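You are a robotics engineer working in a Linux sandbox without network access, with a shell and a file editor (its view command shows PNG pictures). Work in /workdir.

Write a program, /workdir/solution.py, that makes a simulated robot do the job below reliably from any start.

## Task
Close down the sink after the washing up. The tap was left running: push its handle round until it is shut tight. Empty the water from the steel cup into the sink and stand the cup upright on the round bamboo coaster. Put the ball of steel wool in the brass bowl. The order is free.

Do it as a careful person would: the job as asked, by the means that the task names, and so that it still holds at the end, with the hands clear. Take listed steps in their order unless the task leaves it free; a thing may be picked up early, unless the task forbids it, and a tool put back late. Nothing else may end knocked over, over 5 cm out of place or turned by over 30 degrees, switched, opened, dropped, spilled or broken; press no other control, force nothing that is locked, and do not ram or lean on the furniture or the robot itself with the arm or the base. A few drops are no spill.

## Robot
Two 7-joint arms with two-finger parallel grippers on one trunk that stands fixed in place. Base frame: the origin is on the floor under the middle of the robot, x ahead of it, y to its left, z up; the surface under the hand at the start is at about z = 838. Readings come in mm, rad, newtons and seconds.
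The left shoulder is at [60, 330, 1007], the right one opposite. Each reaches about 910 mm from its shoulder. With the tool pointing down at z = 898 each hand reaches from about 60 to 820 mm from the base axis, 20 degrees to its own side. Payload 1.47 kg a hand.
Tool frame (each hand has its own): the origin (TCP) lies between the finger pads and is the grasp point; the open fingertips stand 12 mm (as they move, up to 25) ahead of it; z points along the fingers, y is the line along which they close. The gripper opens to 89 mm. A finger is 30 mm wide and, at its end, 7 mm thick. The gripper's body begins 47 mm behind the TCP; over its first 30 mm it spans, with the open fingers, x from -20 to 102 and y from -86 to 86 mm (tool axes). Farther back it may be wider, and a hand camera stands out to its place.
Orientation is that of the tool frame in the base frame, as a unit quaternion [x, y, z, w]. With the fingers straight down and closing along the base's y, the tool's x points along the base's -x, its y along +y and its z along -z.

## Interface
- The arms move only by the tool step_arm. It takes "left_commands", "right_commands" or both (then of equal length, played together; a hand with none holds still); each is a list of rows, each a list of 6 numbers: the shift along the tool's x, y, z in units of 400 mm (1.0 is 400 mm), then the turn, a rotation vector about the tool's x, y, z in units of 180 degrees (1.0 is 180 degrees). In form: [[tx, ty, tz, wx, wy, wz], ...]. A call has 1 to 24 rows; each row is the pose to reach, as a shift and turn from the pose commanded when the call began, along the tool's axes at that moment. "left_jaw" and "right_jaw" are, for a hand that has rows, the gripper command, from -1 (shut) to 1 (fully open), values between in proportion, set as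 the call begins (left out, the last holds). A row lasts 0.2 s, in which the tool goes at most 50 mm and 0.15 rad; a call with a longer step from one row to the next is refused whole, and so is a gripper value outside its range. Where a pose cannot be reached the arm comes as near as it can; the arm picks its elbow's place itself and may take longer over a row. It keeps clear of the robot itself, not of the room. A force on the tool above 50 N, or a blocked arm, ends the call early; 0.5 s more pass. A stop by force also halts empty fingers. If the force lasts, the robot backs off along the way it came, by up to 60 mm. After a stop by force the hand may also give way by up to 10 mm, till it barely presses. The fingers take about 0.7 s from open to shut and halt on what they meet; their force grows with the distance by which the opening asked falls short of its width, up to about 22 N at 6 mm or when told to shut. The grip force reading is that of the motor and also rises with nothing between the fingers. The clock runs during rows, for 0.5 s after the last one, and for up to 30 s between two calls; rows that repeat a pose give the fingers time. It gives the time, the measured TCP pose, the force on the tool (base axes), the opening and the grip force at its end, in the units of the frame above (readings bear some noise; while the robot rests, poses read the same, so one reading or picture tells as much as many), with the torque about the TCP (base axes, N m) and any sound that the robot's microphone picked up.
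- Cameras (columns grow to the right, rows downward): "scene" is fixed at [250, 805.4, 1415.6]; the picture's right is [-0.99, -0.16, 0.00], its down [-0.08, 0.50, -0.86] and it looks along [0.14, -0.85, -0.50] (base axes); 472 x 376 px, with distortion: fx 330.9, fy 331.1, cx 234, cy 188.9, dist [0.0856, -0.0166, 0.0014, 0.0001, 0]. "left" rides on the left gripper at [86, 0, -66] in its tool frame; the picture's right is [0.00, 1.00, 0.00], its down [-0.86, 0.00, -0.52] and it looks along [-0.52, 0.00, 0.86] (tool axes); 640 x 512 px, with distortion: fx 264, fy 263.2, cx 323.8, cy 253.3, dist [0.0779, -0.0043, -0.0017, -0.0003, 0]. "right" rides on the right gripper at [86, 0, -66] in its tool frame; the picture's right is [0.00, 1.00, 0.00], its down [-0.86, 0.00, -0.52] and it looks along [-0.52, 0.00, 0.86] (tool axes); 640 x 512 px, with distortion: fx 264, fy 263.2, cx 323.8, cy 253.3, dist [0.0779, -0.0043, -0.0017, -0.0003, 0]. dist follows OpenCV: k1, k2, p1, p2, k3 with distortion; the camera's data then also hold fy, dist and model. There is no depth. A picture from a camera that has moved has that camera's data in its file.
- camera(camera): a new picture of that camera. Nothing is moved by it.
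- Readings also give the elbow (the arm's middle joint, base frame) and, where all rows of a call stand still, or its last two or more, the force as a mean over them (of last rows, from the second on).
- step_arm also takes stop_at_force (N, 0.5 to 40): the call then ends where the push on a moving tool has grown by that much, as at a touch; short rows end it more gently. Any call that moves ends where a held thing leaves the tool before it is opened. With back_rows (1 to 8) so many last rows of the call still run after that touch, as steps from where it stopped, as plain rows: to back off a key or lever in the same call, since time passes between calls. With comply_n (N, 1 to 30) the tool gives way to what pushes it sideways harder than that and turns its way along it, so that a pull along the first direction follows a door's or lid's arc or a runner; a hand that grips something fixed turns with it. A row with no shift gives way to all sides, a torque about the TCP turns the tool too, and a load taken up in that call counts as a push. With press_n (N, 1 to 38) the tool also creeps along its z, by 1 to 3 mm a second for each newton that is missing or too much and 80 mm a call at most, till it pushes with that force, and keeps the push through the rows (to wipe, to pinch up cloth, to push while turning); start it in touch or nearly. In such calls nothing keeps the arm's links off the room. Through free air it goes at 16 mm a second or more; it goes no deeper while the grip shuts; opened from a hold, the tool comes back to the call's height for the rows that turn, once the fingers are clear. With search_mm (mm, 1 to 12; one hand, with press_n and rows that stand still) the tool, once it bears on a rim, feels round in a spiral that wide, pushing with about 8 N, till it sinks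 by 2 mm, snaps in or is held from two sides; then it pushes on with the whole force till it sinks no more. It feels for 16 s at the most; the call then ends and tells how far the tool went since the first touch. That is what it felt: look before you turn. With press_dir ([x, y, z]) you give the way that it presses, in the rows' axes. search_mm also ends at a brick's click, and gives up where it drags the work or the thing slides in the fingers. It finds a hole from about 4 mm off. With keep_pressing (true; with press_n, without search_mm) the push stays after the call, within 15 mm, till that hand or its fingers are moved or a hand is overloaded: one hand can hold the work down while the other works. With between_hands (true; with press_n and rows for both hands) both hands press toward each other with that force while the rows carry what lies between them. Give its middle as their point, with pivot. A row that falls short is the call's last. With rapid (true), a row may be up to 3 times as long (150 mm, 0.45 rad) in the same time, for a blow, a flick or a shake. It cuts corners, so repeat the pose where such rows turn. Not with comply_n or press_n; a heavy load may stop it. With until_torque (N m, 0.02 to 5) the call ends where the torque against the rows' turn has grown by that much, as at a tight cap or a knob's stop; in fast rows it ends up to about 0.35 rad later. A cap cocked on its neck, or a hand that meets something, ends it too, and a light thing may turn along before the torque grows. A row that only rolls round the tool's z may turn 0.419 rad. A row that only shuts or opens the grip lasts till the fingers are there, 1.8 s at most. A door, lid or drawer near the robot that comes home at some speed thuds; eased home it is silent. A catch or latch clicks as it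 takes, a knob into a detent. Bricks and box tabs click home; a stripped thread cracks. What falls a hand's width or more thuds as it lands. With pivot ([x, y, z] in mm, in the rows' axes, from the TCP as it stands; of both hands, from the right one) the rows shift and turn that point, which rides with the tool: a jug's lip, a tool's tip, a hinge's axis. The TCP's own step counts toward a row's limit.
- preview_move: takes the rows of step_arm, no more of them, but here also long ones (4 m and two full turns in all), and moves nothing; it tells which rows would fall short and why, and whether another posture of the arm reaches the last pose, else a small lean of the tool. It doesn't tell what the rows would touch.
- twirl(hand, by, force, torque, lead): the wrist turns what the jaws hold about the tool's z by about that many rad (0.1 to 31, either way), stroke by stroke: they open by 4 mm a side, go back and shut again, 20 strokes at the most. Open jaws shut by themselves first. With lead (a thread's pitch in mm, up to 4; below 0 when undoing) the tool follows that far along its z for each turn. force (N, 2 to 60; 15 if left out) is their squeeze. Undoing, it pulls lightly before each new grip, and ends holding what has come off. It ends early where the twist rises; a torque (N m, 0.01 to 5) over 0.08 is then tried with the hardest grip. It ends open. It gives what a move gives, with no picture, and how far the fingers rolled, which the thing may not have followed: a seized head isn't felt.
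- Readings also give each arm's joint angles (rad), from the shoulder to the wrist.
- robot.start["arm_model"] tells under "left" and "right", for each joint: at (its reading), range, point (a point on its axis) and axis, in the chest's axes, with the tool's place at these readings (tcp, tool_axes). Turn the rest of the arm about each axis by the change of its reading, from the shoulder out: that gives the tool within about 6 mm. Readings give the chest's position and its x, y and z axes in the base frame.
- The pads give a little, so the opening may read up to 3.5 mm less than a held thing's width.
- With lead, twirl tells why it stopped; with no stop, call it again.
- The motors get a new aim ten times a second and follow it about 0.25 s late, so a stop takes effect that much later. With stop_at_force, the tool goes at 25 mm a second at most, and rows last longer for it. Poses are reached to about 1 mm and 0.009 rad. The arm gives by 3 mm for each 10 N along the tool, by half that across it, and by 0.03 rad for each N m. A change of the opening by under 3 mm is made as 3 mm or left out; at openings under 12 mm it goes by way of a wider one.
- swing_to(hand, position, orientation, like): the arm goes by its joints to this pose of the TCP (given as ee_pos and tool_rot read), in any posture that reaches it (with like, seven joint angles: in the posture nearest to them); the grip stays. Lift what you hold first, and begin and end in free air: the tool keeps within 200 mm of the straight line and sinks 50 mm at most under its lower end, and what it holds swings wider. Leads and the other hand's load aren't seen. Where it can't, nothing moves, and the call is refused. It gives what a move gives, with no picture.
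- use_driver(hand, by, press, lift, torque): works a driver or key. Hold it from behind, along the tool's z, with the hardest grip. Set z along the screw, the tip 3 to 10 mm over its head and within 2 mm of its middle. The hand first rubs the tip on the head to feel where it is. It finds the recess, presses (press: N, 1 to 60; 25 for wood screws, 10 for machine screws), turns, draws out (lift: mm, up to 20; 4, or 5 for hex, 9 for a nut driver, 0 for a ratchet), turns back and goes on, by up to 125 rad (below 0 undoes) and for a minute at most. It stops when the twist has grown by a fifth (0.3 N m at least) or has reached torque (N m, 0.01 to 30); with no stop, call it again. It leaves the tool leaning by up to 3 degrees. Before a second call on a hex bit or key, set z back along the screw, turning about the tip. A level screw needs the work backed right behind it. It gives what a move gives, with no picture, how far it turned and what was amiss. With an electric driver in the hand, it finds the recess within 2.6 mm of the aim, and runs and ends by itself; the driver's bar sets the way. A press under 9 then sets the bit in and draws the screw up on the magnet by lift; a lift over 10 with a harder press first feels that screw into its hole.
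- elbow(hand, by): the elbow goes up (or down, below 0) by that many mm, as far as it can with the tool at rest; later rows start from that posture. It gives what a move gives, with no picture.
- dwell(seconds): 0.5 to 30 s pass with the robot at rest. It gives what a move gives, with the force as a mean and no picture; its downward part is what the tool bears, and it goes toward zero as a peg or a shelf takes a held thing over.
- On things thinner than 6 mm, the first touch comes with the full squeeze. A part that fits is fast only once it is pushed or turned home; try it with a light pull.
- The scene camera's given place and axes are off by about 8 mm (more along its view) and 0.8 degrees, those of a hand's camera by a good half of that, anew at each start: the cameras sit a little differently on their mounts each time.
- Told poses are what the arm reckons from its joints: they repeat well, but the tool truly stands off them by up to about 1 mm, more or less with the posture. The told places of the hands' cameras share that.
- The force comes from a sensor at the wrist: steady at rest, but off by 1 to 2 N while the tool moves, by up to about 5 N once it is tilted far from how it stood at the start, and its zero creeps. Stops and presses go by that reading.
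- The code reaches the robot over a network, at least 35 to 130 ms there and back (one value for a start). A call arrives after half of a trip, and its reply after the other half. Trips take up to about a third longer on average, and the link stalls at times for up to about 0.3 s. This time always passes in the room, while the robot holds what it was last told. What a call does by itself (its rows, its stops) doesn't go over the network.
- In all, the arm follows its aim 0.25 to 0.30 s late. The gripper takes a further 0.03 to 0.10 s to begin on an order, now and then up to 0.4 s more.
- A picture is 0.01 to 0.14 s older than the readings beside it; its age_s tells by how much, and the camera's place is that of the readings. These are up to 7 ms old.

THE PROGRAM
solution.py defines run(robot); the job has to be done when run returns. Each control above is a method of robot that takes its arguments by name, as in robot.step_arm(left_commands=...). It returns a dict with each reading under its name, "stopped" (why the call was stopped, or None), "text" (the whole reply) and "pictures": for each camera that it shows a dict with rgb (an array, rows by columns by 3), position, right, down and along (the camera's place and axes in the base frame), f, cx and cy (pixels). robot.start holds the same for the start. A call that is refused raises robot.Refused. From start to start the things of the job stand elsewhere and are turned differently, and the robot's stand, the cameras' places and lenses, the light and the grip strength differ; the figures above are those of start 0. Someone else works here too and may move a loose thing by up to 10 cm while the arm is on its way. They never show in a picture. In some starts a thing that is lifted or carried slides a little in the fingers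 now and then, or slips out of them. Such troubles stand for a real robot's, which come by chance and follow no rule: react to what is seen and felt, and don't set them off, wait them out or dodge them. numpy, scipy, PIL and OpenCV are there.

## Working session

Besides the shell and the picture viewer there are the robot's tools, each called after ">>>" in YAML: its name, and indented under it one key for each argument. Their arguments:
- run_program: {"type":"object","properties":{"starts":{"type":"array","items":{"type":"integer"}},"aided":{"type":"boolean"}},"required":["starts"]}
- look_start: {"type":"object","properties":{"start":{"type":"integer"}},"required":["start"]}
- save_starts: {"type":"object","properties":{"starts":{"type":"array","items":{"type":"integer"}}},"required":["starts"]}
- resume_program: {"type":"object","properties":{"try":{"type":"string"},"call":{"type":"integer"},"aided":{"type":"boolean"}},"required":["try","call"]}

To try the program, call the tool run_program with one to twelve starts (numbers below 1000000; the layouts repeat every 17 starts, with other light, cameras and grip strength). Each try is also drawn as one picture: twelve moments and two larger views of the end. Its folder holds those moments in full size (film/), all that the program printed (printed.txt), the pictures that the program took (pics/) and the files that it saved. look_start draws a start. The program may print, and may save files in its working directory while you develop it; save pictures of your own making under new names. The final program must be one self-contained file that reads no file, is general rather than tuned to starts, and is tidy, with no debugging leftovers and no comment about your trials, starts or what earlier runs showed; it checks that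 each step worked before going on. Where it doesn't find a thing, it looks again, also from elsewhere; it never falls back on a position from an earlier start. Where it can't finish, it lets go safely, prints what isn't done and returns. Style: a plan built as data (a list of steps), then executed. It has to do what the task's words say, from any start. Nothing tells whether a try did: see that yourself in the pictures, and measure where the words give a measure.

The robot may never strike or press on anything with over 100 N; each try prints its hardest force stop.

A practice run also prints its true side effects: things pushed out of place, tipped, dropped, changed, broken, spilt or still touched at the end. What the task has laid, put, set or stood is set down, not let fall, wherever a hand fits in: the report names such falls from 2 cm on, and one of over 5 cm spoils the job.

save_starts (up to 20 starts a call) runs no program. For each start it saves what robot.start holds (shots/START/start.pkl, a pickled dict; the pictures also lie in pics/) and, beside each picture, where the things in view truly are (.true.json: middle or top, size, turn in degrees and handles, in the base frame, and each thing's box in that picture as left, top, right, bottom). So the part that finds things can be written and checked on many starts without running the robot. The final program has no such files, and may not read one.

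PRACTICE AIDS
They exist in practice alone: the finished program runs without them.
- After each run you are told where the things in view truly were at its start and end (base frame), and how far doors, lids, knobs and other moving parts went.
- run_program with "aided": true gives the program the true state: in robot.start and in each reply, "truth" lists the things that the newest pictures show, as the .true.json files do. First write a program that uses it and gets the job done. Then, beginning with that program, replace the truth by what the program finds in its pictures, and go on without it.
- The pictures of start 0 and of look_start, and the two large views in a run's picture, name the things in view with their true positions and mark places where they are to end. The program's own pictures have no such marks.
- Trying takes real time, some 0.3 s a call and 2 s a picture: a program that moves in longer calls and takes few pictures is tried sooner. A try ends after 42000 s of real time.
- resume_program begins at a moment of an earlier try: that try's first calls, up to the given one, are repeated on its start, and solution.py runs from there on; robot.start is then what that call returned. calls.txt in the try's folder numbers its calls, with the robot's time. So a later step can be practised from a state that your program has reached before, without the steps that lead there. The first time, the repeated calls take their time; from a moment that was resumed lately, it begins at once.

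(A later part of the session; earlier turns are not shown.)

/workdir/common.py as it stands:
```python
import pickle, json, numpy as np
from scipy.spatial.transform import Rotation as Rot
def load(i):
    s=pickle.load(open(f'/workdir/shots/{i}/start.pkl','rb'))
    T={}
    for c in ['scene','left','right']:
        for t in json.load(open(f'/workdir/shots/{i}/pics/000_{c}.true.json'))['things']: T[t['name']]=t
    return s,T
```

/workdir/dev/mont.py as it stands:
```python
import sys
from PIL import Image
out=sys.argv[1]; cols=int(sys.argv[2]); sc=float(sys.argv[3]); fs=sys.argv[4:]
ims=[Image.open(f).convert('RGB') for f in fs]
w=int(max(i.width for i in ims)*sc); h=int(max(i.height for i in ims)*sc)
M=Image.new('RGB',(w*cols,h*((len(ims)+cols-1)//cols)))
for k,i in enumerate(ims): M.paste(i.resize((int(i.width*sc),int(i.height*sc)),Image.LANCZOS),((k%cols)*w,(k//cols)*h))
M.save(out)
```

>>> run_program:
  starts: [0]
  aided: true

```text
start 0: the program ran to its end; ended at 207 s after 153 calls; force stops 0; side effects: none; picture: runs/004_start0/film.png
truly, at the start (base frame, mm): kitchen tap middle [695.0, -212.0, 1033.0], turned to 55.0 degrees (shut 0.0, open 90.0); steel cup middle [398.0, 192.0, 891.0], turned -139.0 degrees; steel sink middle [510.0, -205.0, 755.0], turned -90.0 degrees; bamboo coaster middle [389.0, 350.0, 841.0], turned -94.0 degrees; steel scourer middle [562.0, 90.0, 855.0], turned 81.0 degrees; bell metal bowl middle [551.0, 258.0, 861.0], turned -132.0 degrees; kitchen light switch middle [91.0, -694.0, 1262.0], turned to 22.0 degrees (shut 0.0, open 22.0); kitchen left window bolt middle [721.0, 82.0, 1128.0], slid to 32.0 (shut 0.0, open 32.0)
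truly, at the end (base frame, mm): kitchen tap middle [692.0, -205.0, 1033.0], turned to -0.0 degrees (shut 0.0, open 90.0); steel cup middle [385.0, 336.0, 897.0], turned -115.0 degrees; steel sink middle [510.0, -205.0, 755.0], turned -90.0 degrees; bamboo coaster middle [389.0, 350.0, 841.0], turned -93.0 degrees; steel scourer middle [560.0, 92.0, 855.0], turned 85.0 degrees; bell metal bowl middle [550.0, 257.0, 861.0], turned -136.0 degrees; white mug middle [577.0, 420.0, 887.0], turned 80.0 degrees; white mug middle [570.0, 541.0, 887.0], turned 90.0 degrees; white mug middle [674.0, 408.0, 887.0], turned -50.0 degrees; wooden spatula middle [651.0, 540.0, 954.0], turned 91.0 degrees; sponge middle [688.0, 155.0, 938.0]; white mug middle [666.0, 513.0, 887.0], turned 40.0 degrees; dish drainer middle [622.0, 547.0, 877.0], turned -90.0 degrees; dish soap dispenser middle [688.0, 155.0, 882.0], turned -90.0 degrees; kitchen left window bolt middle [721.0, 82.0, 1128.0], slid to 32.0 (shut 0.0, open 32.0); tea strainer middle [662.0, 651.0, 850.0], turned -90.0 degrees
truly, parts that move: kitchen tap turns from 0 (shut) to 90 (open) degrees: 55 at the start, -0 to 55 on the way, -0 at the end; kitchen light switch turns from 0 (shut) to 22 (open) degrees: 22 at the start, 22 to 22 on the way, 22 at the end; kitchen left window bolt slides from 0 (shut) to 32 (open) mm: 32 at the start, 32 to 32 on the way, 32 at the end; kitchen right window bolt slides from 0 (shut) to 32 (open) mm: 32 at the start, 32 to 32 on the way, 32 at the end; yard light switch turns from 0 (shut) to 22 (open) degrees: 0 at the start, 0 to 0 on the way, 0 at the end; exhaust fan switch turns from 0 (shut) to 22 (open) degrees: 0 at the start, 0 to 0 on the way, 0 at the end; wash shed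 light switch turns from 0 (shut) to 22 (open) degrees: 22 at the start, 22 to 22 on the way, 22 at the end
 0.78  0.67  0.1   1.09 -0.16  0.87 -1.35]
tilt40 t 164.9 p [ 578.  -222.8 1053.2] z [ 0.5  -0.42 -0.76] F [-3.  -1.6 -2.2] T [-0.14  0.15  0.  ] w 6.8 21.1 q [ 0.82  0.53  0.02  1.38 -0.18  0.54 -1.32]
tilt50 t 167.4 p [ 572.4 -214.5 1064.2] z [ 0.59 -0.48 -0.65] F [-0.4 -0.1 -2.2] T [ 0.01 -0.07  0.05] w 6.8 22.2 q [ 0.87  0.43 -0.07  1.59 -0.29  0.26 -1.19]
{'name': 'steel cup', 'centre': [571.0, -220.0, 1012.0], 'size': [88.0, 84.0, 105.0], 'yaw': -139.0, 'tilt': 51, 'foot_top_z': [941.0, 1083.0]}
tilt60 t 170.1 p [ 562.  -210.6 1075.6] z [ 0.67 -0.56 -0.49] F [-0.3  0.1 -1.8] T [0.03 0.01 0.03] w 6.8 22.2 q [ 1.09  0.4  -0.37  1.75 -0.48 -0.04 -0.94]
tilt70 t 172.6 p [ 552.8 -202.8 1083.5] z [ 0.72 -0.61 -0.34] F [-0.4  0.1 -1.9] T [0.03 0.01 0.06] w 6.8 22.0 q [ 1.48  0.5  -0.85  1.87 -0.42 -0.34 -0.83]
{'name': 'steel cup', 'centre': [564.0, -220.0, 1036.0], 'size': [88.0, 84.0, 105.0], 'yaw': -142.0, 'tilt': 70, 'foot_top_z': [976.0, 1096.0]}
tilt80 t 175.4 p [ 542.5 -193.6 1090.6] z [ 0.76 -0.63 -0.17] F [-0.5 -0.3 -1.4] T [0.04 0.03 0.11] w 6.8 21.7 q [ 1.69  0.68 -1.11  1.97 -0.18 -0.61 -0.83]
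tilt90 t 177.9 p [ 531.  -184.3 1094.1] z [ 0.77 -0.64  0.  ] F [-0.3 -0.1 -0.9] T [0.05 0.06 0.06] w 6.8 21.6 q [ 1.74  0.82 -1.16  2.03  0.03 -0.84 -0.85]
{'name': 'steel cup', 'centre': [554.0, -211.0, 1056.0], 'size': [88.0, 84.0, 105.0], 'yaw': -142.0, 'tilt': 90, 'foot_top_z': [1014.0, 1098.0]}
tilt100 t 180.5 p [ 520.3 -174.9 1095.1] z [ 0.75 -0.64  0.17] F [-0.7 -0.3 -0.9] T [0.03 0.08 0.13] w 6.8 22.1 q [ 1.73  0.95 -1.15  2.04  0.24 -1.03 -0.87]
tilt110 t 183.1 p [ 509.4 -166.3 1093.5] z [ 0.72 -0.6   0.35] F [-0.5  0.  -0.9] T [0.05 0.1  0.08] w 6.8 22.3 q [ 1.69  1.1  -1.11  1.98  0.47 -1.19 -0.88]
{'name': 'steel cup', 'centre': [541.0, -200.0, 1070.0], 'size': [88.0, 84.0, 105.0], 'yaw': -141.0, 'tilt': 110, 'foot_top_z': [1010.0, 1131.0]}
back t 199.8 p [ 419.9  324.1 1000.2] z [-0. -0. -1.] F [-0.4 -0.4 -0.9] T [ 0.04 -0.11  0.  ] w 5.6 22.1 q [ 0.16 -0.39 -0.12  2.33 -0.05  1.21 -2.2 ]
{'name': 'steel cup', 'centre': [388.0, 347.0, 965.0], 'size': [88.0, 84.0, 105.0], 'yaw': -130.0, 'tilt': 8, 'foot_top_z': [906.0, 1023.0]}
STOP stopped in row 7 (left hand): the force on the tool changed by as much as was asked; the commanded pose now lies on the row's line, as far along as the tool got
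down t 203.2 p [420.8 323.5 935.7] z [ 0.01  0.   -1.  ] F [-0.8 -0.5  0.1] T [ 0.04 -0.16  0.01] w 5.6 21.3 q [ 0.16 -0.34 -0.13  2.47 -0.06  1.   -2.2 ]
```

```bash
cd /workdir; grep -v '^STOP stopped in row .* the force' runs/004_start0/printed.txt | sed -e 's/ q \[.*//' -e 's/  */ /g' | tr '\n' '|' | sed -e 's/| now/ now/g' -e 's/|\[/ [/g' | tr '|' '\n' | head -66 | cut -c1-150;  python3 dev/mont.py pics/a.png 5 0.6 $(ls runs/004_start0/pics/*.png | grep -v 000_ | awk 'NR==1||NR==2||NR==4||NR==5||NR==7||NR==8||NR==10||NR==11||NR>15' | head -25)
```

```text
 t 3.5 p [ 399.4 -284.9 1179.9] z [-0. -0. -1.] F [-0.1 -0.3 -0.3] T [ 0.07 -0.01 0.01] w 0.0 17.7
 t 6.7 p [ 450.4 -285.4 1151.2] z [ 0.5 0. -0.86] F [-0.2 -0.2 -0.2] T [ 0.04 -0.04 0.01] w 0.0 17.5
 t 8.9 p [ 550.1 -264.8 1079.1] z [ 0.97 0.17 -0.18] F [ 0. -0.3 -0.7] T [ 0.04 -0.1 0.04] w 0.0 18.1
 t 10.8 p [ 653.3 -296.2 1078.8] z [ 0.61 0.67 -0.42] F [-0.1 0.2 -0.1] T [ 0.02 -0.01 -0.06] w 0.0 17.5
 t 14.5 p [ 695.9 -247.5 1048.2] z [ 0.61 0.67 -0.42] F [-0.1 -0.2 0.1] T [ 0.02 -0.01 -0.01] w 0.0 17.5
70 t 15.9 p [ 690.8 -249.7 1050. ] z [ 0.67 0.61 -0.43] F [ 4.6 -1. 1.2] T [ 0.06 -0.03 0.01] w 0.0 18.3 now 53.1
65 t 17.1 p [ 686.4 -248.3 1049.9] z [ 0.71 0.57 -0.42] F [ 6.4 -2.6 3.5] T [ 0.05 -0.04 -0.02] w 0.0 17.8 now 47.4
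60 t 18.4 p [ 681. -246.2 1046.1] z [ 0.73 0.53 -0.43] F [ 3.3 -2.4 0.1] T [ 0.05 -0.03 0.04] w 0.0 18.2 now 39.3
55 t 19.6 p [ 680.5 -246.5 1046.4] z [ 0.76 0.49 -0.42] F [ 3.8 -4.1 -2.1] T [ 0.04 -0.07 0.08] w 0.0 18.1 now 38.8
50 t 20.8 p [ 675.7 -243.7 1048.4] z [ 0.78 0.45 -0.42] F [ 3.9 -3.9 -2.3] T [ 0.05 -0.08 0.07] w 0.0 18.1 now 32.8
45 t 22.1 p [ 673.3 -242.9 1048.9] z [ 0.81 0.41 -0.43] F [ 4.2 -3.4 -1.5] T [ 0.02 -0.07 0.02] w 0.0 17.6 now 29.6
40 t 23.3 p [ 670.7 -240.5 1049.2] z [ 0.83 0.37 -0.43] F [ 4.7 -3.5 -1.2] T [ 0.04 -0.08 0.03] w 0.0 17.8 now 25.8
35 t 24.5 p [ 668.1 -237.7 1049.2] z [ 0.85 0.32 -0.42] F [ 4.9 -4.3 -0.3] T [ 0.04 -0.07 0.04] w 0.0 18.2 now 20.8
30 t 25.8 p [ 664.3 -236.9 1048.9] z [ 0.86 0.28 -0.42] F [ 4.3 -4.2 0.6] T [ 0.04 -0.05 -0.04] w 0.0 17.9 now 17.8
25 t 27.1 p [ 663.1 -234.9 1049.1] z [ 0.88 0.24 -0.42] F [ 4.7 -5.7 0.8] T [ 0.04 -0.07 -0.04] w 0.0 17.8 now 15.0
20 t 28.3 p [ 660.2 -231. 1048.9] z [ 0.89 0.18 -0.42] F [ 3.7 -5.9 1.6] T [ 0.04 -0.07 -0.08] w 0.0 18.0 now 8.4
15 t 29.6 p [ 658.4 -228.2 1048.4] z [ 0.9 0.15 -0.42] F [ 4.1 -6.9 1.7] T [ 0.07 -0.1 -0.07] w 0.0 18.4 now 3.5
10 t 30.8 p [ 656.8 -225.6 1048.4] z [ 0.9 0.09 -0.42] F [ 4.5 -8. 1.5] T [ 0.05 -0.11 -0.11] w 0.0 17.6 now -0.0
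5 t 32.1 p [ 655.7 -224.7 1048.2] z [ 0.91 0.04 -0.42] F [ 4.8 -11.4 1.4] T [ 0.03 -0.09 -0.15] w 0.0 18.3 now -0.0
0 t 33.4 p [ 654.6 -224.1 1047.6] z [ 0.91 -0. -0.42] F [ 7. -16.9 0.8] T [ 0. -0.08 -0.06] w 0.0 18.1 now -0.0
-5 t 34.6 p [ 654.5 -224.1 1047.8] z [ 0.91 -0.02 -0.42] F [ 11.1 -24.7 -0.4] T [-0.07 -0.12 -0.03] w 0.0 17.9 now -0.0
STOP stopped in row 3 (right hand): the arm was blocked (hand on something outside); the commanded pose is now the measured one
-10 t 36.3 p [ 654.3 -224.2 1047.7] z [ 0.9 -0.02 -0.43] F [ 0.9 -1.8 -0.6] T [ 0.04 -0.07 0.03] w 0.0 17.6 now -0.0
probe 44 t 50.8 p [551.4 258.4 876.2] z [ 0. 0. -1.] F [-0.1 0.3 0.4] T [ 0. -0.01 0.01] w 44.5 0.2
probe 52 t 56.6 p [550.9 258. 884.5] z [-0. 0. -1.] F [0. 0.1 0.1] T [-0.02 0.01 0.01] w 52.4 0.0
probe 60 t 61.5 p [551.7 258.4 900.8] z [-0. -0. -1.] F [-0.2 0. 0.2] T [ 0. -0.04 0.01] w 60.5 0.0
probe 64 t 66.7 p [550.5 257.4 903.5] z [ 0. 0. -1.] F [-0.1 0.1 0.3] T [ 0.02 -0.03 0. ] w 64.4 0.1
probe 68 t 71.3 p [551.3 258.4 902.8] z [ 0. -0. -1.] F [ 0. -0.1 1.2] T [-0.06 -0.05 0. ] w 68.4 0.4
probe 72 t 76.1 p [550.7 257.5 901.9] z [-0. 0. -1.] F [ 0. -0.2 0.8] T [-0.01 -0.05 0.01] w 72.4 0.7
coaster 0 t 83.0 p [389.4 350.1 868.4] z [-0. -0. -1.] F [-0.6 -0.2 1.5] T [ 0.03 -0.05 0.01] w 0.0 17.5
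coaster 45 t 88.2 p [389. 349.8 867.9] z [ 0.01 0. -1. ] F [-0.5 0.3 0.9] T [ 0. -0.02 0.01] w 44.8 0.4
coaster 66 t 93.6 p [389.7 350. 863.9] z [-0. -0. -1.] F [-0.7 0. 1.2] T [ 0.01 -0.05 0.02] w 65.5 0.1
coaster 89 t 99.7 p [388.6 350. 850.6] z [-0. -0. -1.] F [-0.6 0. 1. ] T [ 0.01 -0.05 0.02] w 88.7 0.2
{'name': 'bell metal bowl', 'centre': [550.0, 257.0, 861.0], 'size': [95.0, 98.0, 46.0], 'yaw': -136.0, 'tilt': 0, 'foot_top_z': [838.0, 884.0]}
sc t 104.7 p [562. 89.6 867.8] z [-0. -0.01 -1. ] F [-0.6 0.1 0.5] T [-0.02 -0.1 0. ] w 88.7 0.0
grip t 106.9 p [562.6 89.2 871.6] z [ 0. -0.01 -1. ] F [-1.2 0.6 6.7] T [0.09 0.02 0.01] w 54.4 8.0
{'name': 'steel scourer', 'centre': [561.0, 91.0, 862.0], 'size': [74.0, 74.0, 35.0], 'yaw': 81.0, 'tilt': 1, 'foot_top_z': [844.0, 880.0]}
jaw58 t 109.5 p [560.9 90.3 879.4] z [-0. 0. -1.] F [-0.4 -0.2 0.1] T [ 0.03 -0.08 0. ] w 58.9 2.3 [838.0, 873.0]
jaw61 t 111.1 p [560.9 90.3 879.4] z [-0. 0. -1.] F [-0.5 -0.2 0.1] T [ 0.03 -0.08 0.01] w 62.5 0.9 [838.0, 873.0]
jaw65 t 112.8 p [560.9 90.3 879.4] z [-0. 0. -1.] F [-0.4 0.1 0.2] T [ 0. -0.07 0.01] w 65.5 1.0 [838.0, 873.0]
jaw68 t 114.4 p [560.9 90.3 879.4] z [-0. 0. -1.] F [-0.3 -0.2 0.2] T [ 0.03 -0.05 0. ] w 68.4 0.1 [838.0, 873.0]
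jaw72 t 116.0 p [560.9 90.3 879.4] z [-0. 0. -1.] F [-0.5 -0.2 0.1] T [ 0.03 -0.09 0.01] w 71.6 0.2 [838.0, 873.0]
sc t 118.5 p [561. 90.5 874. ] z [ 0. -0. -1.] F [-0.2 0.2 0.5] T [-0.03 -0.04 0.01] w 88.4 0.0
grip t 120.7 p [561.6 90.2 875.2] z [ 0. -0. -1.] F [ 0. -0.5 3.3] T [ 0.02 -0.07 0. ] w 54.0 7.4
{'name': 'steel scourer', 'centre': [560.0, 92.0, 868.0], 'size': [74.0, 74.0, 35.0], 'yaw': 83.0, 'tilt': 1, 'foot_top_z': [850.0, 886.0]}
jaw58 t 123.4 p [560.5 91.4 888. ] z [-0. -0. -1.] F [-0.6 0.1 0.4] T [-0.02 -0.11 0.01] w 58.9 0.4 [838.0, 873.0]
jaw61 t 125.1 p [560.5 91.4 888. ] z [-0. -0. -1.] F [-0.5 0. -0.1] T [ 0. -0.07 0. ] w 61.6 0.0 [838.0, 873.0]
jaw65 t 126.7 p [560.5 91.4 888. ] z [-0. -0. -1.] F [-0.6 0. -0.1] T [ 0. -0.09 0.01] w 64.8 0.1 [838.0, 873.0]
jaw68 t 128.4 p [560.5 91.4 888. ] z [-0. -0. -1.] F [-0.7 0.1 0. ] T [-0.02 -0.1 0.01] w 68.8 0.1 [838.0, 873.0]
jaw72 t 130.0 p [560.5 91.4 888. ] z [-0. -0. -1.] F [-0.6 0.1 0.2] T [-0.03 -0.1 0.01] w 71.6 0.1 [838.0, 873.0]
sc t 132.3 p [560.9 92.3 878.2] z [ 0. 0. -1.] F [-0.7 0.3 0.1] T [-0.04 -0.1 0.01] w 88.7 0.1
grip t 134.9 p [560.6 92.4 879. ] z [ 0. 0.01 -1. ] F [-0.7 0.2 0.3] T [-0.02 -0.09 0.02] w 54.0 5.7
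{'name': 'steel scourer', 'centre': [559.0, 91.0, 869.0], 'size': [74.0, 74.0, 35.0], 'yaw': 84.0, 'tilt': 1, 'foot_top_z': [851.0, 887.0]}
jaw58 t 137.7 p [560.4 91.4 892.4] z [ 0. -0. -1.] F [-0.5 0.2 0. ] T [-0.04 -0.08 0. ] w 57.6 0.1 [838.0, 873.0]
jaw61 t 139.3 p [560.4 91.4 892.4] z [ 0. -0. -1.] F [-0.6 0.1 0. ] T [-0.01 -0.09 0.01] w 61.6 0.0 [838.0, 873.0]
jaw65 t 140.9 p [560.4 91.4 892.5] z [ 0. -0. -1.] F [-0.5 0.1 0. ] T [-0.01 -0.09 0.01] w 64.4 0.0 [838.0, 873.0]
jaw68 t 142.6 p [560.4 91.4 892.4] z [ 0. -0. -1.] F [-0.6 0.1 -0.1] T [-0.02 -0.1 0.01] w 68.4 0.1 [838.0, 873.0]
jaw72 t 144.2 p [560.4 91.4 892.4] z [ 0. -0. -1.] F [-0.4 0.1 -0.1] T [-0.01 -0.07 0.01] w 71.6 0.0 [838.0, 873.0]
cup t 151.9 p [429.4 165.8 928.3] z [-0. -0. -1.] F [-0.6 0.1 -0.2] T [-0.02 -0.09 0.01] w 35.6 0.1
shut t 154.2 p [429.6 165.9 928.4] z [-0. 0. -1.] F [0.1 0.7 0.4] T [ 0.05 -0.08 -0.05] w 7.2 21.7
lift t 155.9 p [428.9 165.9 990.4] z [ 0. -0. -1.] F [-0.7 0. -2.1] T [-0.07 -0.17 0.01] w 7.2 22.0
{'name': 'steel cup', 'centre': [400.0, 192.0, 952.0], 'size': [88.0, 84.0, 105.0], 'yaw': -141.0, 'tilt': 1, 'foot_top_z': [899.0, 1006.0]}
over t 159.8 p [ 535.2 -179.7 1012.4] z [ 0.26 -0.21 -0.94] F [-0.5 -0.1 -2.4] T [-0.03 -0.13 0.04] w 6.5 22.2
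tilt30 t 162.3 p [ 577.8 -228.7 1039.2] z [ 0.38 -0.33 -0.87] F [-4.9 -0.4 -2. ] T [-0.07 0.25 0.1 ] w 6.5 21.8
tilt40 t 164.9 p [ 578. -222.8 1053.2] z [ 0.5 -0.42 -0.76] F [-3. -1.6 -2.2] T [-0.14 0.15 0. ] w 6.8 21.1
tilt50 t 167.4 p [ 572.4 -214.5 1064.2] z [ 0.59 -0.48 -0.65] F [-0.4 -0.1 -2.2] T [ 0.01 -0.07 0.05] w 6.8 22.2
```

View /workdir/pics/a.png

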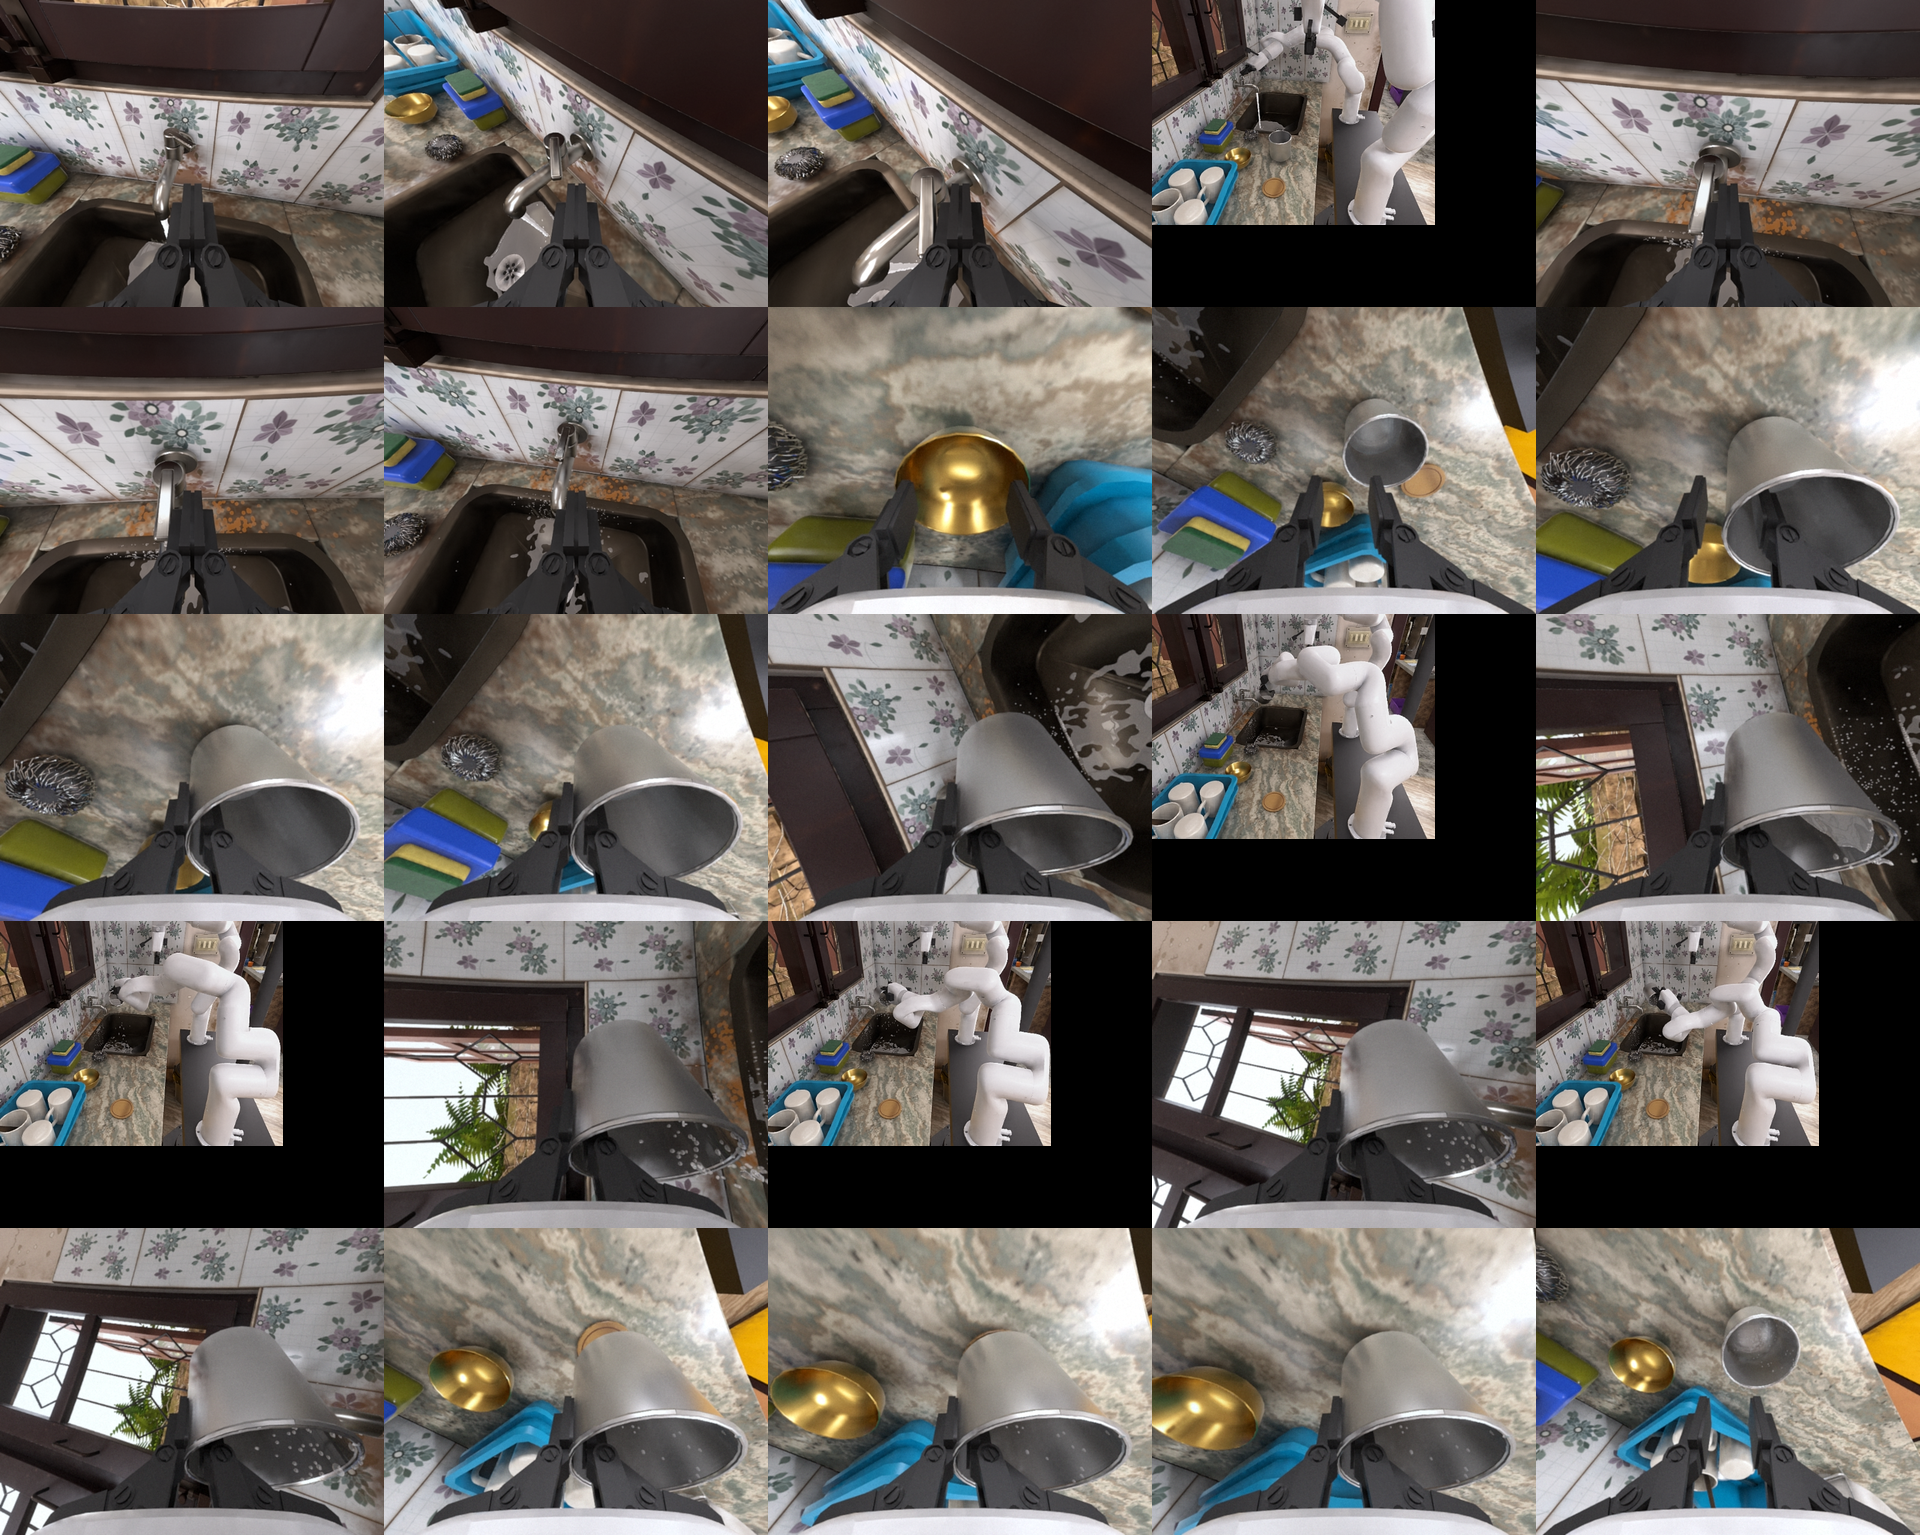

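```bash
cd /workdir; df -h . | tail -1; python3 -c "
from common import *
for i in (0,4,5,7,12): 
    s,T=load(i); print(s['right_ee_pos'],s['right_joint angles'],s['left_joint angles'])
"
cat > dev/e4.py <<'E'
import numpy as np, pickle
from scipy.spatial.transform import Rotation
np.set_printoptions(precision=1, suppress=True, linewidth=160)
COUNTER=838.
DOWN=np.diag([-1.,1,-1])
def attitude(a): return Rotation.from_euler('ZYX',[a[0],-a[1],-a[2]],degrees=True).as_matrix()@DOWN
META=[]
class Hand:
    def __init__(s,robot,side,st):
        s.robot,s.side,s.st=robot,side,st
        s.shoulder=np.array([60,330 if side=='left' else -330,1007.])
        j7=np.degrees(s.read('joint angles')[6])
        s.aim=np.array([180+s.bearing(s.pos)+(j7 if side=='left' else -j7),0,0])
    def read(s,k): return np.array(s.st['r'][s.side+'_'+k],float)
    def bearing(s,p): return np.degrees(np.arctan2(p[1]-s.shoulder[1],p[0]-s.shoulder[0]))
    @property
    def pos(s): return s.read('ee_pos')
    @property
    def rot(s): return Rotation.from_quat(s.read('tool_rot')).as_matrix()
    @property
    def angles(s):
        a=Rotation.from_matrix(s.rot@DOWN).as_euler('ZYX',degrees=True)*[1,-1,-1]
        return s.aim+(a-s.aim+180)%360-180
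    def send(s,rows,jaw=None,**kw):
        if jaw is not None: kw[s.side+'_jaw']=float(np.clip(jaw/44.5-1,-1,1))
        r=s.st['r']=s.robot.step_arm(**{s.side+'_commands':[[float(x) for x in w] for w in rows]},**kw)
        extra=[l for l in r['text'].split('\n') if not l.startswith(('t:','left_','right_','chest','left joints','right joints')) and 'as much as was asked' not in l]
        if extra: print('   !!',r['t'],extra)
        return r['stopped']
    def follow(s,path,step=45,turn=0.13,**kw):
        u=np.linspace(0,1,41); P=[path(x) for x in u]
        cost=np.cumsum([0]+[max(np.linalg.norm(b[0]-a[0])/step,Rotation.from_matrix(attitude(a[1]).T@attitude(b[1])).magnitude()/turn) for a,b in zip(P,P[1:])])+u*1e-6
        legs=int(np.ceil(cost[-1]/20))
        for leg in range(legs):
            n=int(np.ceil(cost[-1]/legs))+2
            speed=np.minimum(1,np.minimum(np.arange(1,n+1),np.arange(n,0,-1))/3+1e-9) if n>4 else np.ones(n)
            f=np.cumsum(speed)/speed.sum()
            W=[path(x) for x in np.interp((leg+f)*cost[-1]/legs,cost,u)]
            p,R=s.pos,s.rot
            rows=[[*R.T@(q-p)/400,*Rotation.from_matrix(R.T@attitude(a)).as_rotvec()/np.pi] for q,a in W]
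            s.aim=np.array(W[-1][1],float)
            st=s.send(rows,**kw)
            if st: return st
        e=np.linalg.norm(s.pos-W[-1][0])
        if e>4: print('   short by',e,s.pos,W[-1],s.read('joint angles'))
    def move(s,pos=None,ang=None,**kw):
        p,a=s.pos,s.angles
        q=p if pos is None else np.array(pos,float); b=a if ang is None else np.array(ang,float)
        return s.follow(lambda u:(p+u*(q-p),a+u*(b-a)),**kw)
    def grip(s,w): return s.send([[0]*6]*4,jaw=w)
    def look(s,tag):
        r=s.robot.camera(camera=s.side); T={t['name']:t for t in r['truth']}; s.st['T'].update(T)
        META.append(dict(tag=tag,side=s.side,truth=T,pos=s.pos,rot=s.rot,width=float(s.read('grip_width')),t=s.st['r']['t'],force=s.read('contact_force')))
        pickle.dump(META,open('meta.pkl','wb'))
    def show(s,tag): print(tag,'t',s.st['r']['t'],s.pos,s.angles,'F',s.read('contact_force'),'w',s.read('grip_width'),s.read('gripper_force'),'q',s.read('joint angles'))
def wrist(h,p,a):
    R=attitude(a); w=p-247*R[:,2]; r=w-h.shoulder; z=R[:,2]
    n=np.cross(z,np.cross(r,z)); return np.hypot(r@z,np.linalg.norm(n)-76)
def run(robot):
    st={'r':robot.start,'T':{t['name']:t for t in robot.start['truth']}}
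    L,R=Hand(robot,'left',st),Hand(robot,'right',st)
    T=st['T']; first={k:np.array(v['centre']) for k,v in T.items()}
    def C(n,tag=''):
        c=np.array(T[n]['centre']); return c
    def watch(tag):
        for n in ('steel cup','bamboo coaster','steel scourer','bell metal bowl'):
            c=np.array(T[n]['centre'])
            if np.linalg.norm(c-first[n])>8: print('   moved',tag,n,first[n],c,T[n]['tilt']); first[n]=c
    sink=C('steel sink'); piv=np.array(T['kitchen tap']['pivot'])
    L.move([400,300,1120],[60,-20,0]); L.look('survey')
    L.move([430,100,1110],[130,-15,0]); L.look('survey')
    L.move([400,230,1110],[30,-5,0]); L.look('survey'); watch('survey')
    y0=90 if R.angles[0]<180 else 270
    R.move([sink[0]-130,sink[1]-(0 if y0==90 else 60),1150],[y0,-10,0]); R.look('rsurvey')
    R.move([sink[0]-90,sink[1]-80,1120],[180,-31,0]); R.look('rsurvey')
    for tag,d,a in [('tap1',[-130,-70,60],[200,-80,0]),('tap2',[-90,-20,75],[190,-50,0]),('tap3',[-130,40,60],[165,-70,0])]:
        R.move(piv+d,a); R.look(tag)
    def tp(a,back=0):
        ang=np.array([180+max(a,0)*0.6,-65,0]); A=Rotation.from_euler('z',a,degrees=True).as_matrix()
        return np.array([piv[0],piv[1],1037])+A@np.array([-26,-13,0])-attitude(ang)[:,2]*(24+back),ang
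    R.move(*tp(82,70),jaw=0); R.move(*tp(82),stop_at_force=6); R.show('at tap')
    R.follow(lambda u:tp(82-u*67),step=5); R.show('swept')
    p,a=tp(0); R.move(p+[0,14,0],a,step=2,stop_at_force=15); R.show('tight'); 
    R.move(*tp(20),step=10); R.move(*tp(20,80))
    R.move(piv+[-90,-20,75],[190,-50,0],jaw=89); R.look('tap2s'); print('tap',T['kitchen tap']['now'])
    R.move(piv+[-170,-120,0],[215,-65,0]); R.look('tap4s')
    R.move([330,sink[1]-290,1180],[180,0,0])
    # cup
    for k in range(4):
        cup=C('steel cup'); a=np.array([max(30,L.bearing(cup)+25),0,0]); y=attitude(a)[:,1]; g=cup-41*y
        L.move([g[0],g[1],1030],a); L.look('cup hover'); watch('cup hover')
        if np.linalg.norm(C('steel cup')-cup)<4: break
    L.move([g[0],g[1],975],a,jaw=36); L.move([g[0],g[1],928],a,step=5,stop_at_force=4); L.look('cup down'); watch('cup down')
    f0=L.read('contact_force'); L.grip(0); L.show('pinched')
    L.move([g[0],g[1],995],a,step=15); L.show('lifted'); L.look('cup held'); print('weight',(f0-L.read('contact_force'))[2],T['steel cup']['tilt'])
    lipT=np.array([0,84,-15.]); target=sink[:2]+[-50,90]
    def pour(t):
        ang=np.array([30,0,t]); c,s_=np.cos(np.radians(t)),np.sin(np.radians(t))
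        z=max(905+105*c-40*min(1,t/45),950-232*c-8*s_)
        p=np.array([*target,z])-attitude(ang)@lipT
        back=np.array([*(L.shoulder[:2]-target),0]); back/=np.linalg.norm(back)
        while wrist(L,p,ang)>625: p=p+back
        return p,ang
    L.move(*pour(10),step=25,turn=0.07); L.show('over')
    L.follow(lambda u:pour(10+u*40),step=20,turn=0.06); L.show('50')
    L.follow(lambda u:pour(50+u*55),step=15,turn=0.045); L.show('105'); robot.dwell(seconds=2); L.look('poured'); robot.camera(camera='scene'); META.append(dict(tag='scene'))
    L.follow(lambda u:pour(105-u*95)); 
    for k in range(4):
        co=C('bamboo coaster'); a=np.array([max(30,L.bearing(co)+25),0,0]); A=attitude(a); g=co-41*A[:,1]
        L.move([*(g-70*A[:,0])[:2],1000],a,step=30); L.look('coaster look'); watch('coaster look'); L.show('held')
        if np.linalg.norm(C('bamboo coaster')-co)<4: break
    print('empty weight',(f0-L.read('contact_force'))[2],'tilt',T['steel cup']['tilt'],'in hand',L.rot.T@(C('steel cup')-L.pos))
    L.move([g[0],g[1],965],a); L.look('coaster near'); watch('coaster near')
    L.move([g[0],g[1],915],a,step=3,stop_at_force=2); L.show('down'); L.grip(30)
    L.move([g[0],g[1],1040],a); L.grip(89); L.look('cup placed'); watch('placed'); print('cup off',C('steel cup')-C('bamboo coaster'),T['steel cup']['tilt'])
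    # scourer
    def yaw_for(p):
        cup=C('steel cup'); best=None
        for yw in np.arange(15,346,15)+L.bearing(p):
            A=attitude([yw,0,0]); d=min(np.linalg.norm((p+A@np.array(q)-cup)[:2]) for q in ([90,0,0],[0,75,0],[0,-75,0]))
            cam=p+90*A[:,0]
            sc=min(d,100)-abs(yw-20)*0.1-(50 if cam[0]>sink[0]+110 else 0)
            if best is None or sc>best[0]: best=(sc,yw)
        return best[1]
    L.move([420,200,1110],[20,-5,0]); L.look('survey2'); watch('survey2')
    for k in range(4):
        sc=C('steel scourer'); a=np.array([yaw_for(sc),0,0])
        L.move([sc[0],sc[1],985],a); L.look('scourer hover'); watch('scourer hover')
        if np.linalg.norm(C('steel scourer')-sc)<4: break
    L.move([sc[0],sc[1],876],a,step=5,stop_at_force=4); L.look('scourer down'); watch('scourer down'); L.grip(0); L.show('gripped')
    L.move([sc[0],sc[1],985],a); L.look('scourer held')
    for k in range(4):
        b=C('bell metal bowl'); a=np.array([yaw_for(b),0,0]); A=attitude(a)
        L.move([*(b-40*A[:,0])[:2],1000],a); L.look('bowl look'); watch('bowl look')
        if np.linalg.norm(C('bell metal bowl')-b)<4: break
    L.move([b[0],b[1],935],a); L.look('bowl near'); watch('bowl near')
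    L.move([b[0],b[1],878],a,step=3,stop_at_force=1.5); L.show('in bowl')
    L.move([b[0],b[1],898],a); L.grip(58); L.move([b[0],b[1],912],a); L.grip(75)
    L.move([b[0],b[1],1000],a); L.look('scourer placed'); print('scourer off',C('steel scourer')-C('bell metal bowl'))
    L.move([400,250,1130],[30,-5,0],jaw=89); L.look('end')
E
cp dev/e4.py solution.py
```

```text
/dev/vda        252G  1.5G   80G   2% /
[354.3, -602.0, 1200.1] [-0.75, -0.166, 0.005, 1.543, -0.002, 1.763, 2.396] [0.73, -0.272, 0.005, 1.396, 0.0, 2.019, -2.407]
[356.0, -163.7, 1200.7] [1.187, -0.426, -0.457, 1.716, -0.188, 1.806, -2.421] [0.752, -0.447, -0.183, 1.843, -0.08, 1.738, -2.569]
[349.8, -176.3, 1183.8] [1.185, -0.496, -0.456, 1.815, -0.215, 1.773, -2.407] [0.634, -0.171, -0.019, 1.461, -0.003, 1.852, -2.529]
[327.2, -214.9, 1234.9] [1.15, -0.531, -0.421, 1.672, -0.225, 1.953, -2.443] [0.717, -0.192, -0.075, 1.569, -0.016, 1.765, -2.503]
[347.4, -180.5, 1242.3] [1.286, -0.426, -0.513, 1.564, -0.222, 1.943, -2.41] [0.812, -0.353, -0.07, 1.482, -0.026, 2.014, -2.407]
```

>>> run_program:
  starts: [7]
  aided: true

```text
start 7: the program ran to its end; ended at 129 s after 75 calls; force stops 0; side effects: spilled 3 ml or g; picture: runs/005_start7/film.png
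truly, at the start (base frame, mm): kitchen tap middle [845.0, -312.0, 1033.0], turned to 55.0 degrees (shut 0.0, open 90.0); steel cup middle [463.0, 8.0, 891.0], turned 155.0 degrees; steel sink middle [660.0, -305.0, 755.0], turned -90.0 degrees; bamboo coaster middle [516.0, 300.0, 841.0], turned -74.0 degrees; steel scourer middle [643.0, 30.0, 855.0], turned -94.0 degrees; bell metal bowl middle [581.0, 157.0, 861.0], turned 19.0 degrees
truly, at the end (base frame, mm): kitchen tap middle [842.0, -305.0, 1033.0], turned to -0.0 degrees (shut 0.0, open 90.0); steel cup middle [517.0, 298.0, 897.0], turned 155.0 degrees; steel sink middle [660.0, -305.0, 755.0], turned -90.0 degrees; bamboo coaster middle [516.0, 300.0, 841.0], turned -74.0 degrees; steel scourer middle [581.0, 156.0, 865.0], turned -52.0 degrees; bell metal bowl middle [582.0, 157.0, 861.0], turned 18.0 degrees; white mug middle [727.0, 320.0, 887.0], turned 80.0 degrees; white mug middle [720.0, 440.0, 887.0], turned 90.0 degrees
truly, parts that move: kitchen tap turns from 0 (shut) to 90 (open) degrees: 55 at the start, -0 to 55 on the way, -0 at the end; kitchen right window bolt slides from 0 (shut) to 32 (open) mm: 32 at the start, 32 to 32 on the way, 32 at the end; kitchen left window bolt slides from 0 (shut) to 32 (open) mm: 32 at the start, 32 to 32 on the way, 32 at the end; kitchen right window turns from 0 (shut) to 85 (open) degrees: 0 at the start, 0 to 0 on the way, 0 at the end; kitchen light switch turns from 0 (shut) to 22 (open) degrees: 22 at the start, 22 to 22 on the way, 22 at the end; exhaust fan switch turns from 0 (shut) to 22 (open) degrees: 0 at the start, 0 to 0 on the way, 0 at the end; wash shed light switch turns from 0 (shut) to 22 (open) degrees: 22 at the start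, 22 to 22 on the way, 22 at the end; yard light switch turns from 0 (shut) to 22 (open) degrees: 0 at the start, 0 to 0 on the way, 0 at the end
at tap t 32.6 [ 844.5 -348.9 1046.4] [230.1 -64.8  -1. ] F [-0.6  0.6 -1.7] w 0.0 22.4 q [ 2.3 -1.5 -1.4  1.1 -0.8  0.8 -0.8]
   short by 6.7483987885686405 [ 807.9 -334.3 1046.4] (array([ 806.8, -327.7, 1047.1]), array([189., -65.,   0.])) [ 2.3 -0.7 -2.2  1.5 -1.7  0.1  1.1]
swept t 35.6 [ 807.9 -334.3 1046.4] [188.5 -64.9   0.3] F [ 2.3 -2.9 -2.7] w 0.0 22.9 q [ 2.3 -0.7 -2.2  1.5 -1.7  0.1  1.1]
tight t 39.6 [ 804.3 -323.8 1046.6] [180.9 -64.7  -1. ] F [-1.2  0.3 -2.4] w 0.0 22.4 q [ 2.3 -0.7 -2.2  1.6 -1.9  0.3  1.4]
tap -0.0
pinched t 58.5 [483.4 -27.6 927.9] [29.8  0.3 -0.1] F [ 0.1 -0.5  0.8] w 8.1 27.9 q [ 0.6  0.3  0.1  1.8 -0.   1.1 -1.9]
lifted t 60.5 [483.8 -27.4 994.7] [30.3 -0.2  0.2] F [ 0.2 -0.2 -2.4] w 8.1 28.2 q [ 0.6  0.3  0.1  1.6 -0.   1.2 -1.9]
weight 2.3 1
over t 63.1 [ 540.4 -178.7  998.4] [29.9  0.   9.7] F [ 0.4  0.1 -2.6] w 8.1 27.8 q [ 0.8  0.7  0.1  0.9 -0.   1.3 -1.8]
50 t 66.7 [ 642.8 -271.5  988.2] [30.  -0.1 49.8] F [ 1.5  0.2 -2.4] w 8.1 27.8 q [ 0.6  0.9  0.3  1.1  0.1  0.4 -2. ]
105 t 73.2 [ 606.1 -209.2 1087.6] [ 29.7  -0.1 105. ] F [ 1.3  0.9 -1.5] w 7.8 27.7 q [-0.   1.5  1.4  1.6 -0.6 -0.7 -2.4]
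   moved coaster look steel cup [463.   8. 891.] [578. 333. 962.] 1
held t 84.3 [ 598.   299.6 1000. ] [30.1 -0.1  0.1] F [ 0.  -0.3 -1.4] w 7.8 28.1 q [ 0.2  0.2 -0.2  1.7  0.1  1.2 -2.6]
empty weight 1.2999999999999998 tilt 1 in hand [ 0.4 39.  37.9]
   moved coaster near steel cup [578. 333. 962.] [516. 298. 927.] 1
down t 89.3 [536.8 264.1 934.5] [30.  -0.  -0.4] F [ 0.  -0.1 -1.3] w 7.8 28.0 q [ 0.3  0.1 -0.2  2.1  0.   1.  -2.5]
   moved placed steel cup [516. 298. 927.] [517. 298. 897.] 0
cup off [ 1. -2. 56.] 0
gripped t 108.5 [643.2  30.4 877.5] [18.1  0.  -0.2] F [-0.7  0.4  3.5] w 45.0 23.1 q [ 0.5  0.7  0.   1.2 -0.   1.2 -2.3]
   moved bowl look steel scourer [643.  30. 855.] [603. 191. 979.] 3
   moved bowl near steel scourer [603. 191. 979.] [581. 157. 914.] 3
in bowl t 119.6 [580.2 157.  887.1] [56.4  0.3  0. ] F [-0.1  0.  -0.5] w 45.0 22.5 q [ 0.4  0.3 -0.1  1.8  0.1  1.  -1.9]
scourer off [-1. -1.  4.]
```

View /workdir/runs/005_start7/film.png

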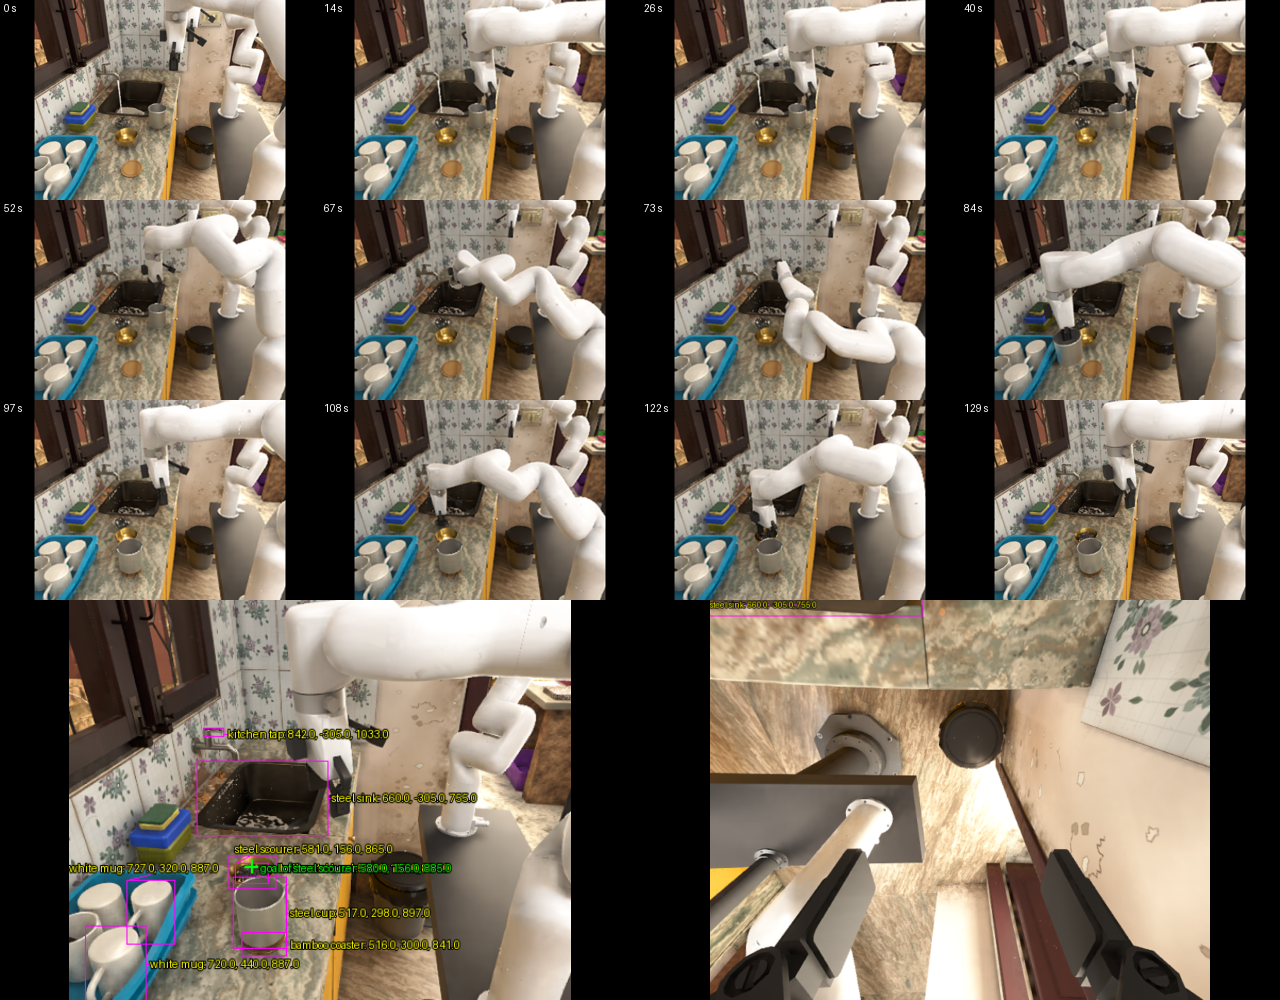

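```bash
cd /workdir; ls runs/005_start7; python3 dev/mont.py pics/a.png 5 0.6 $(ls runs/005_start7/pics/*.png | grep -v 000_ | head -25)
```

```text
calls.txt
film
film.png
meta.pkl
pics
printed.txt
solution.py
```

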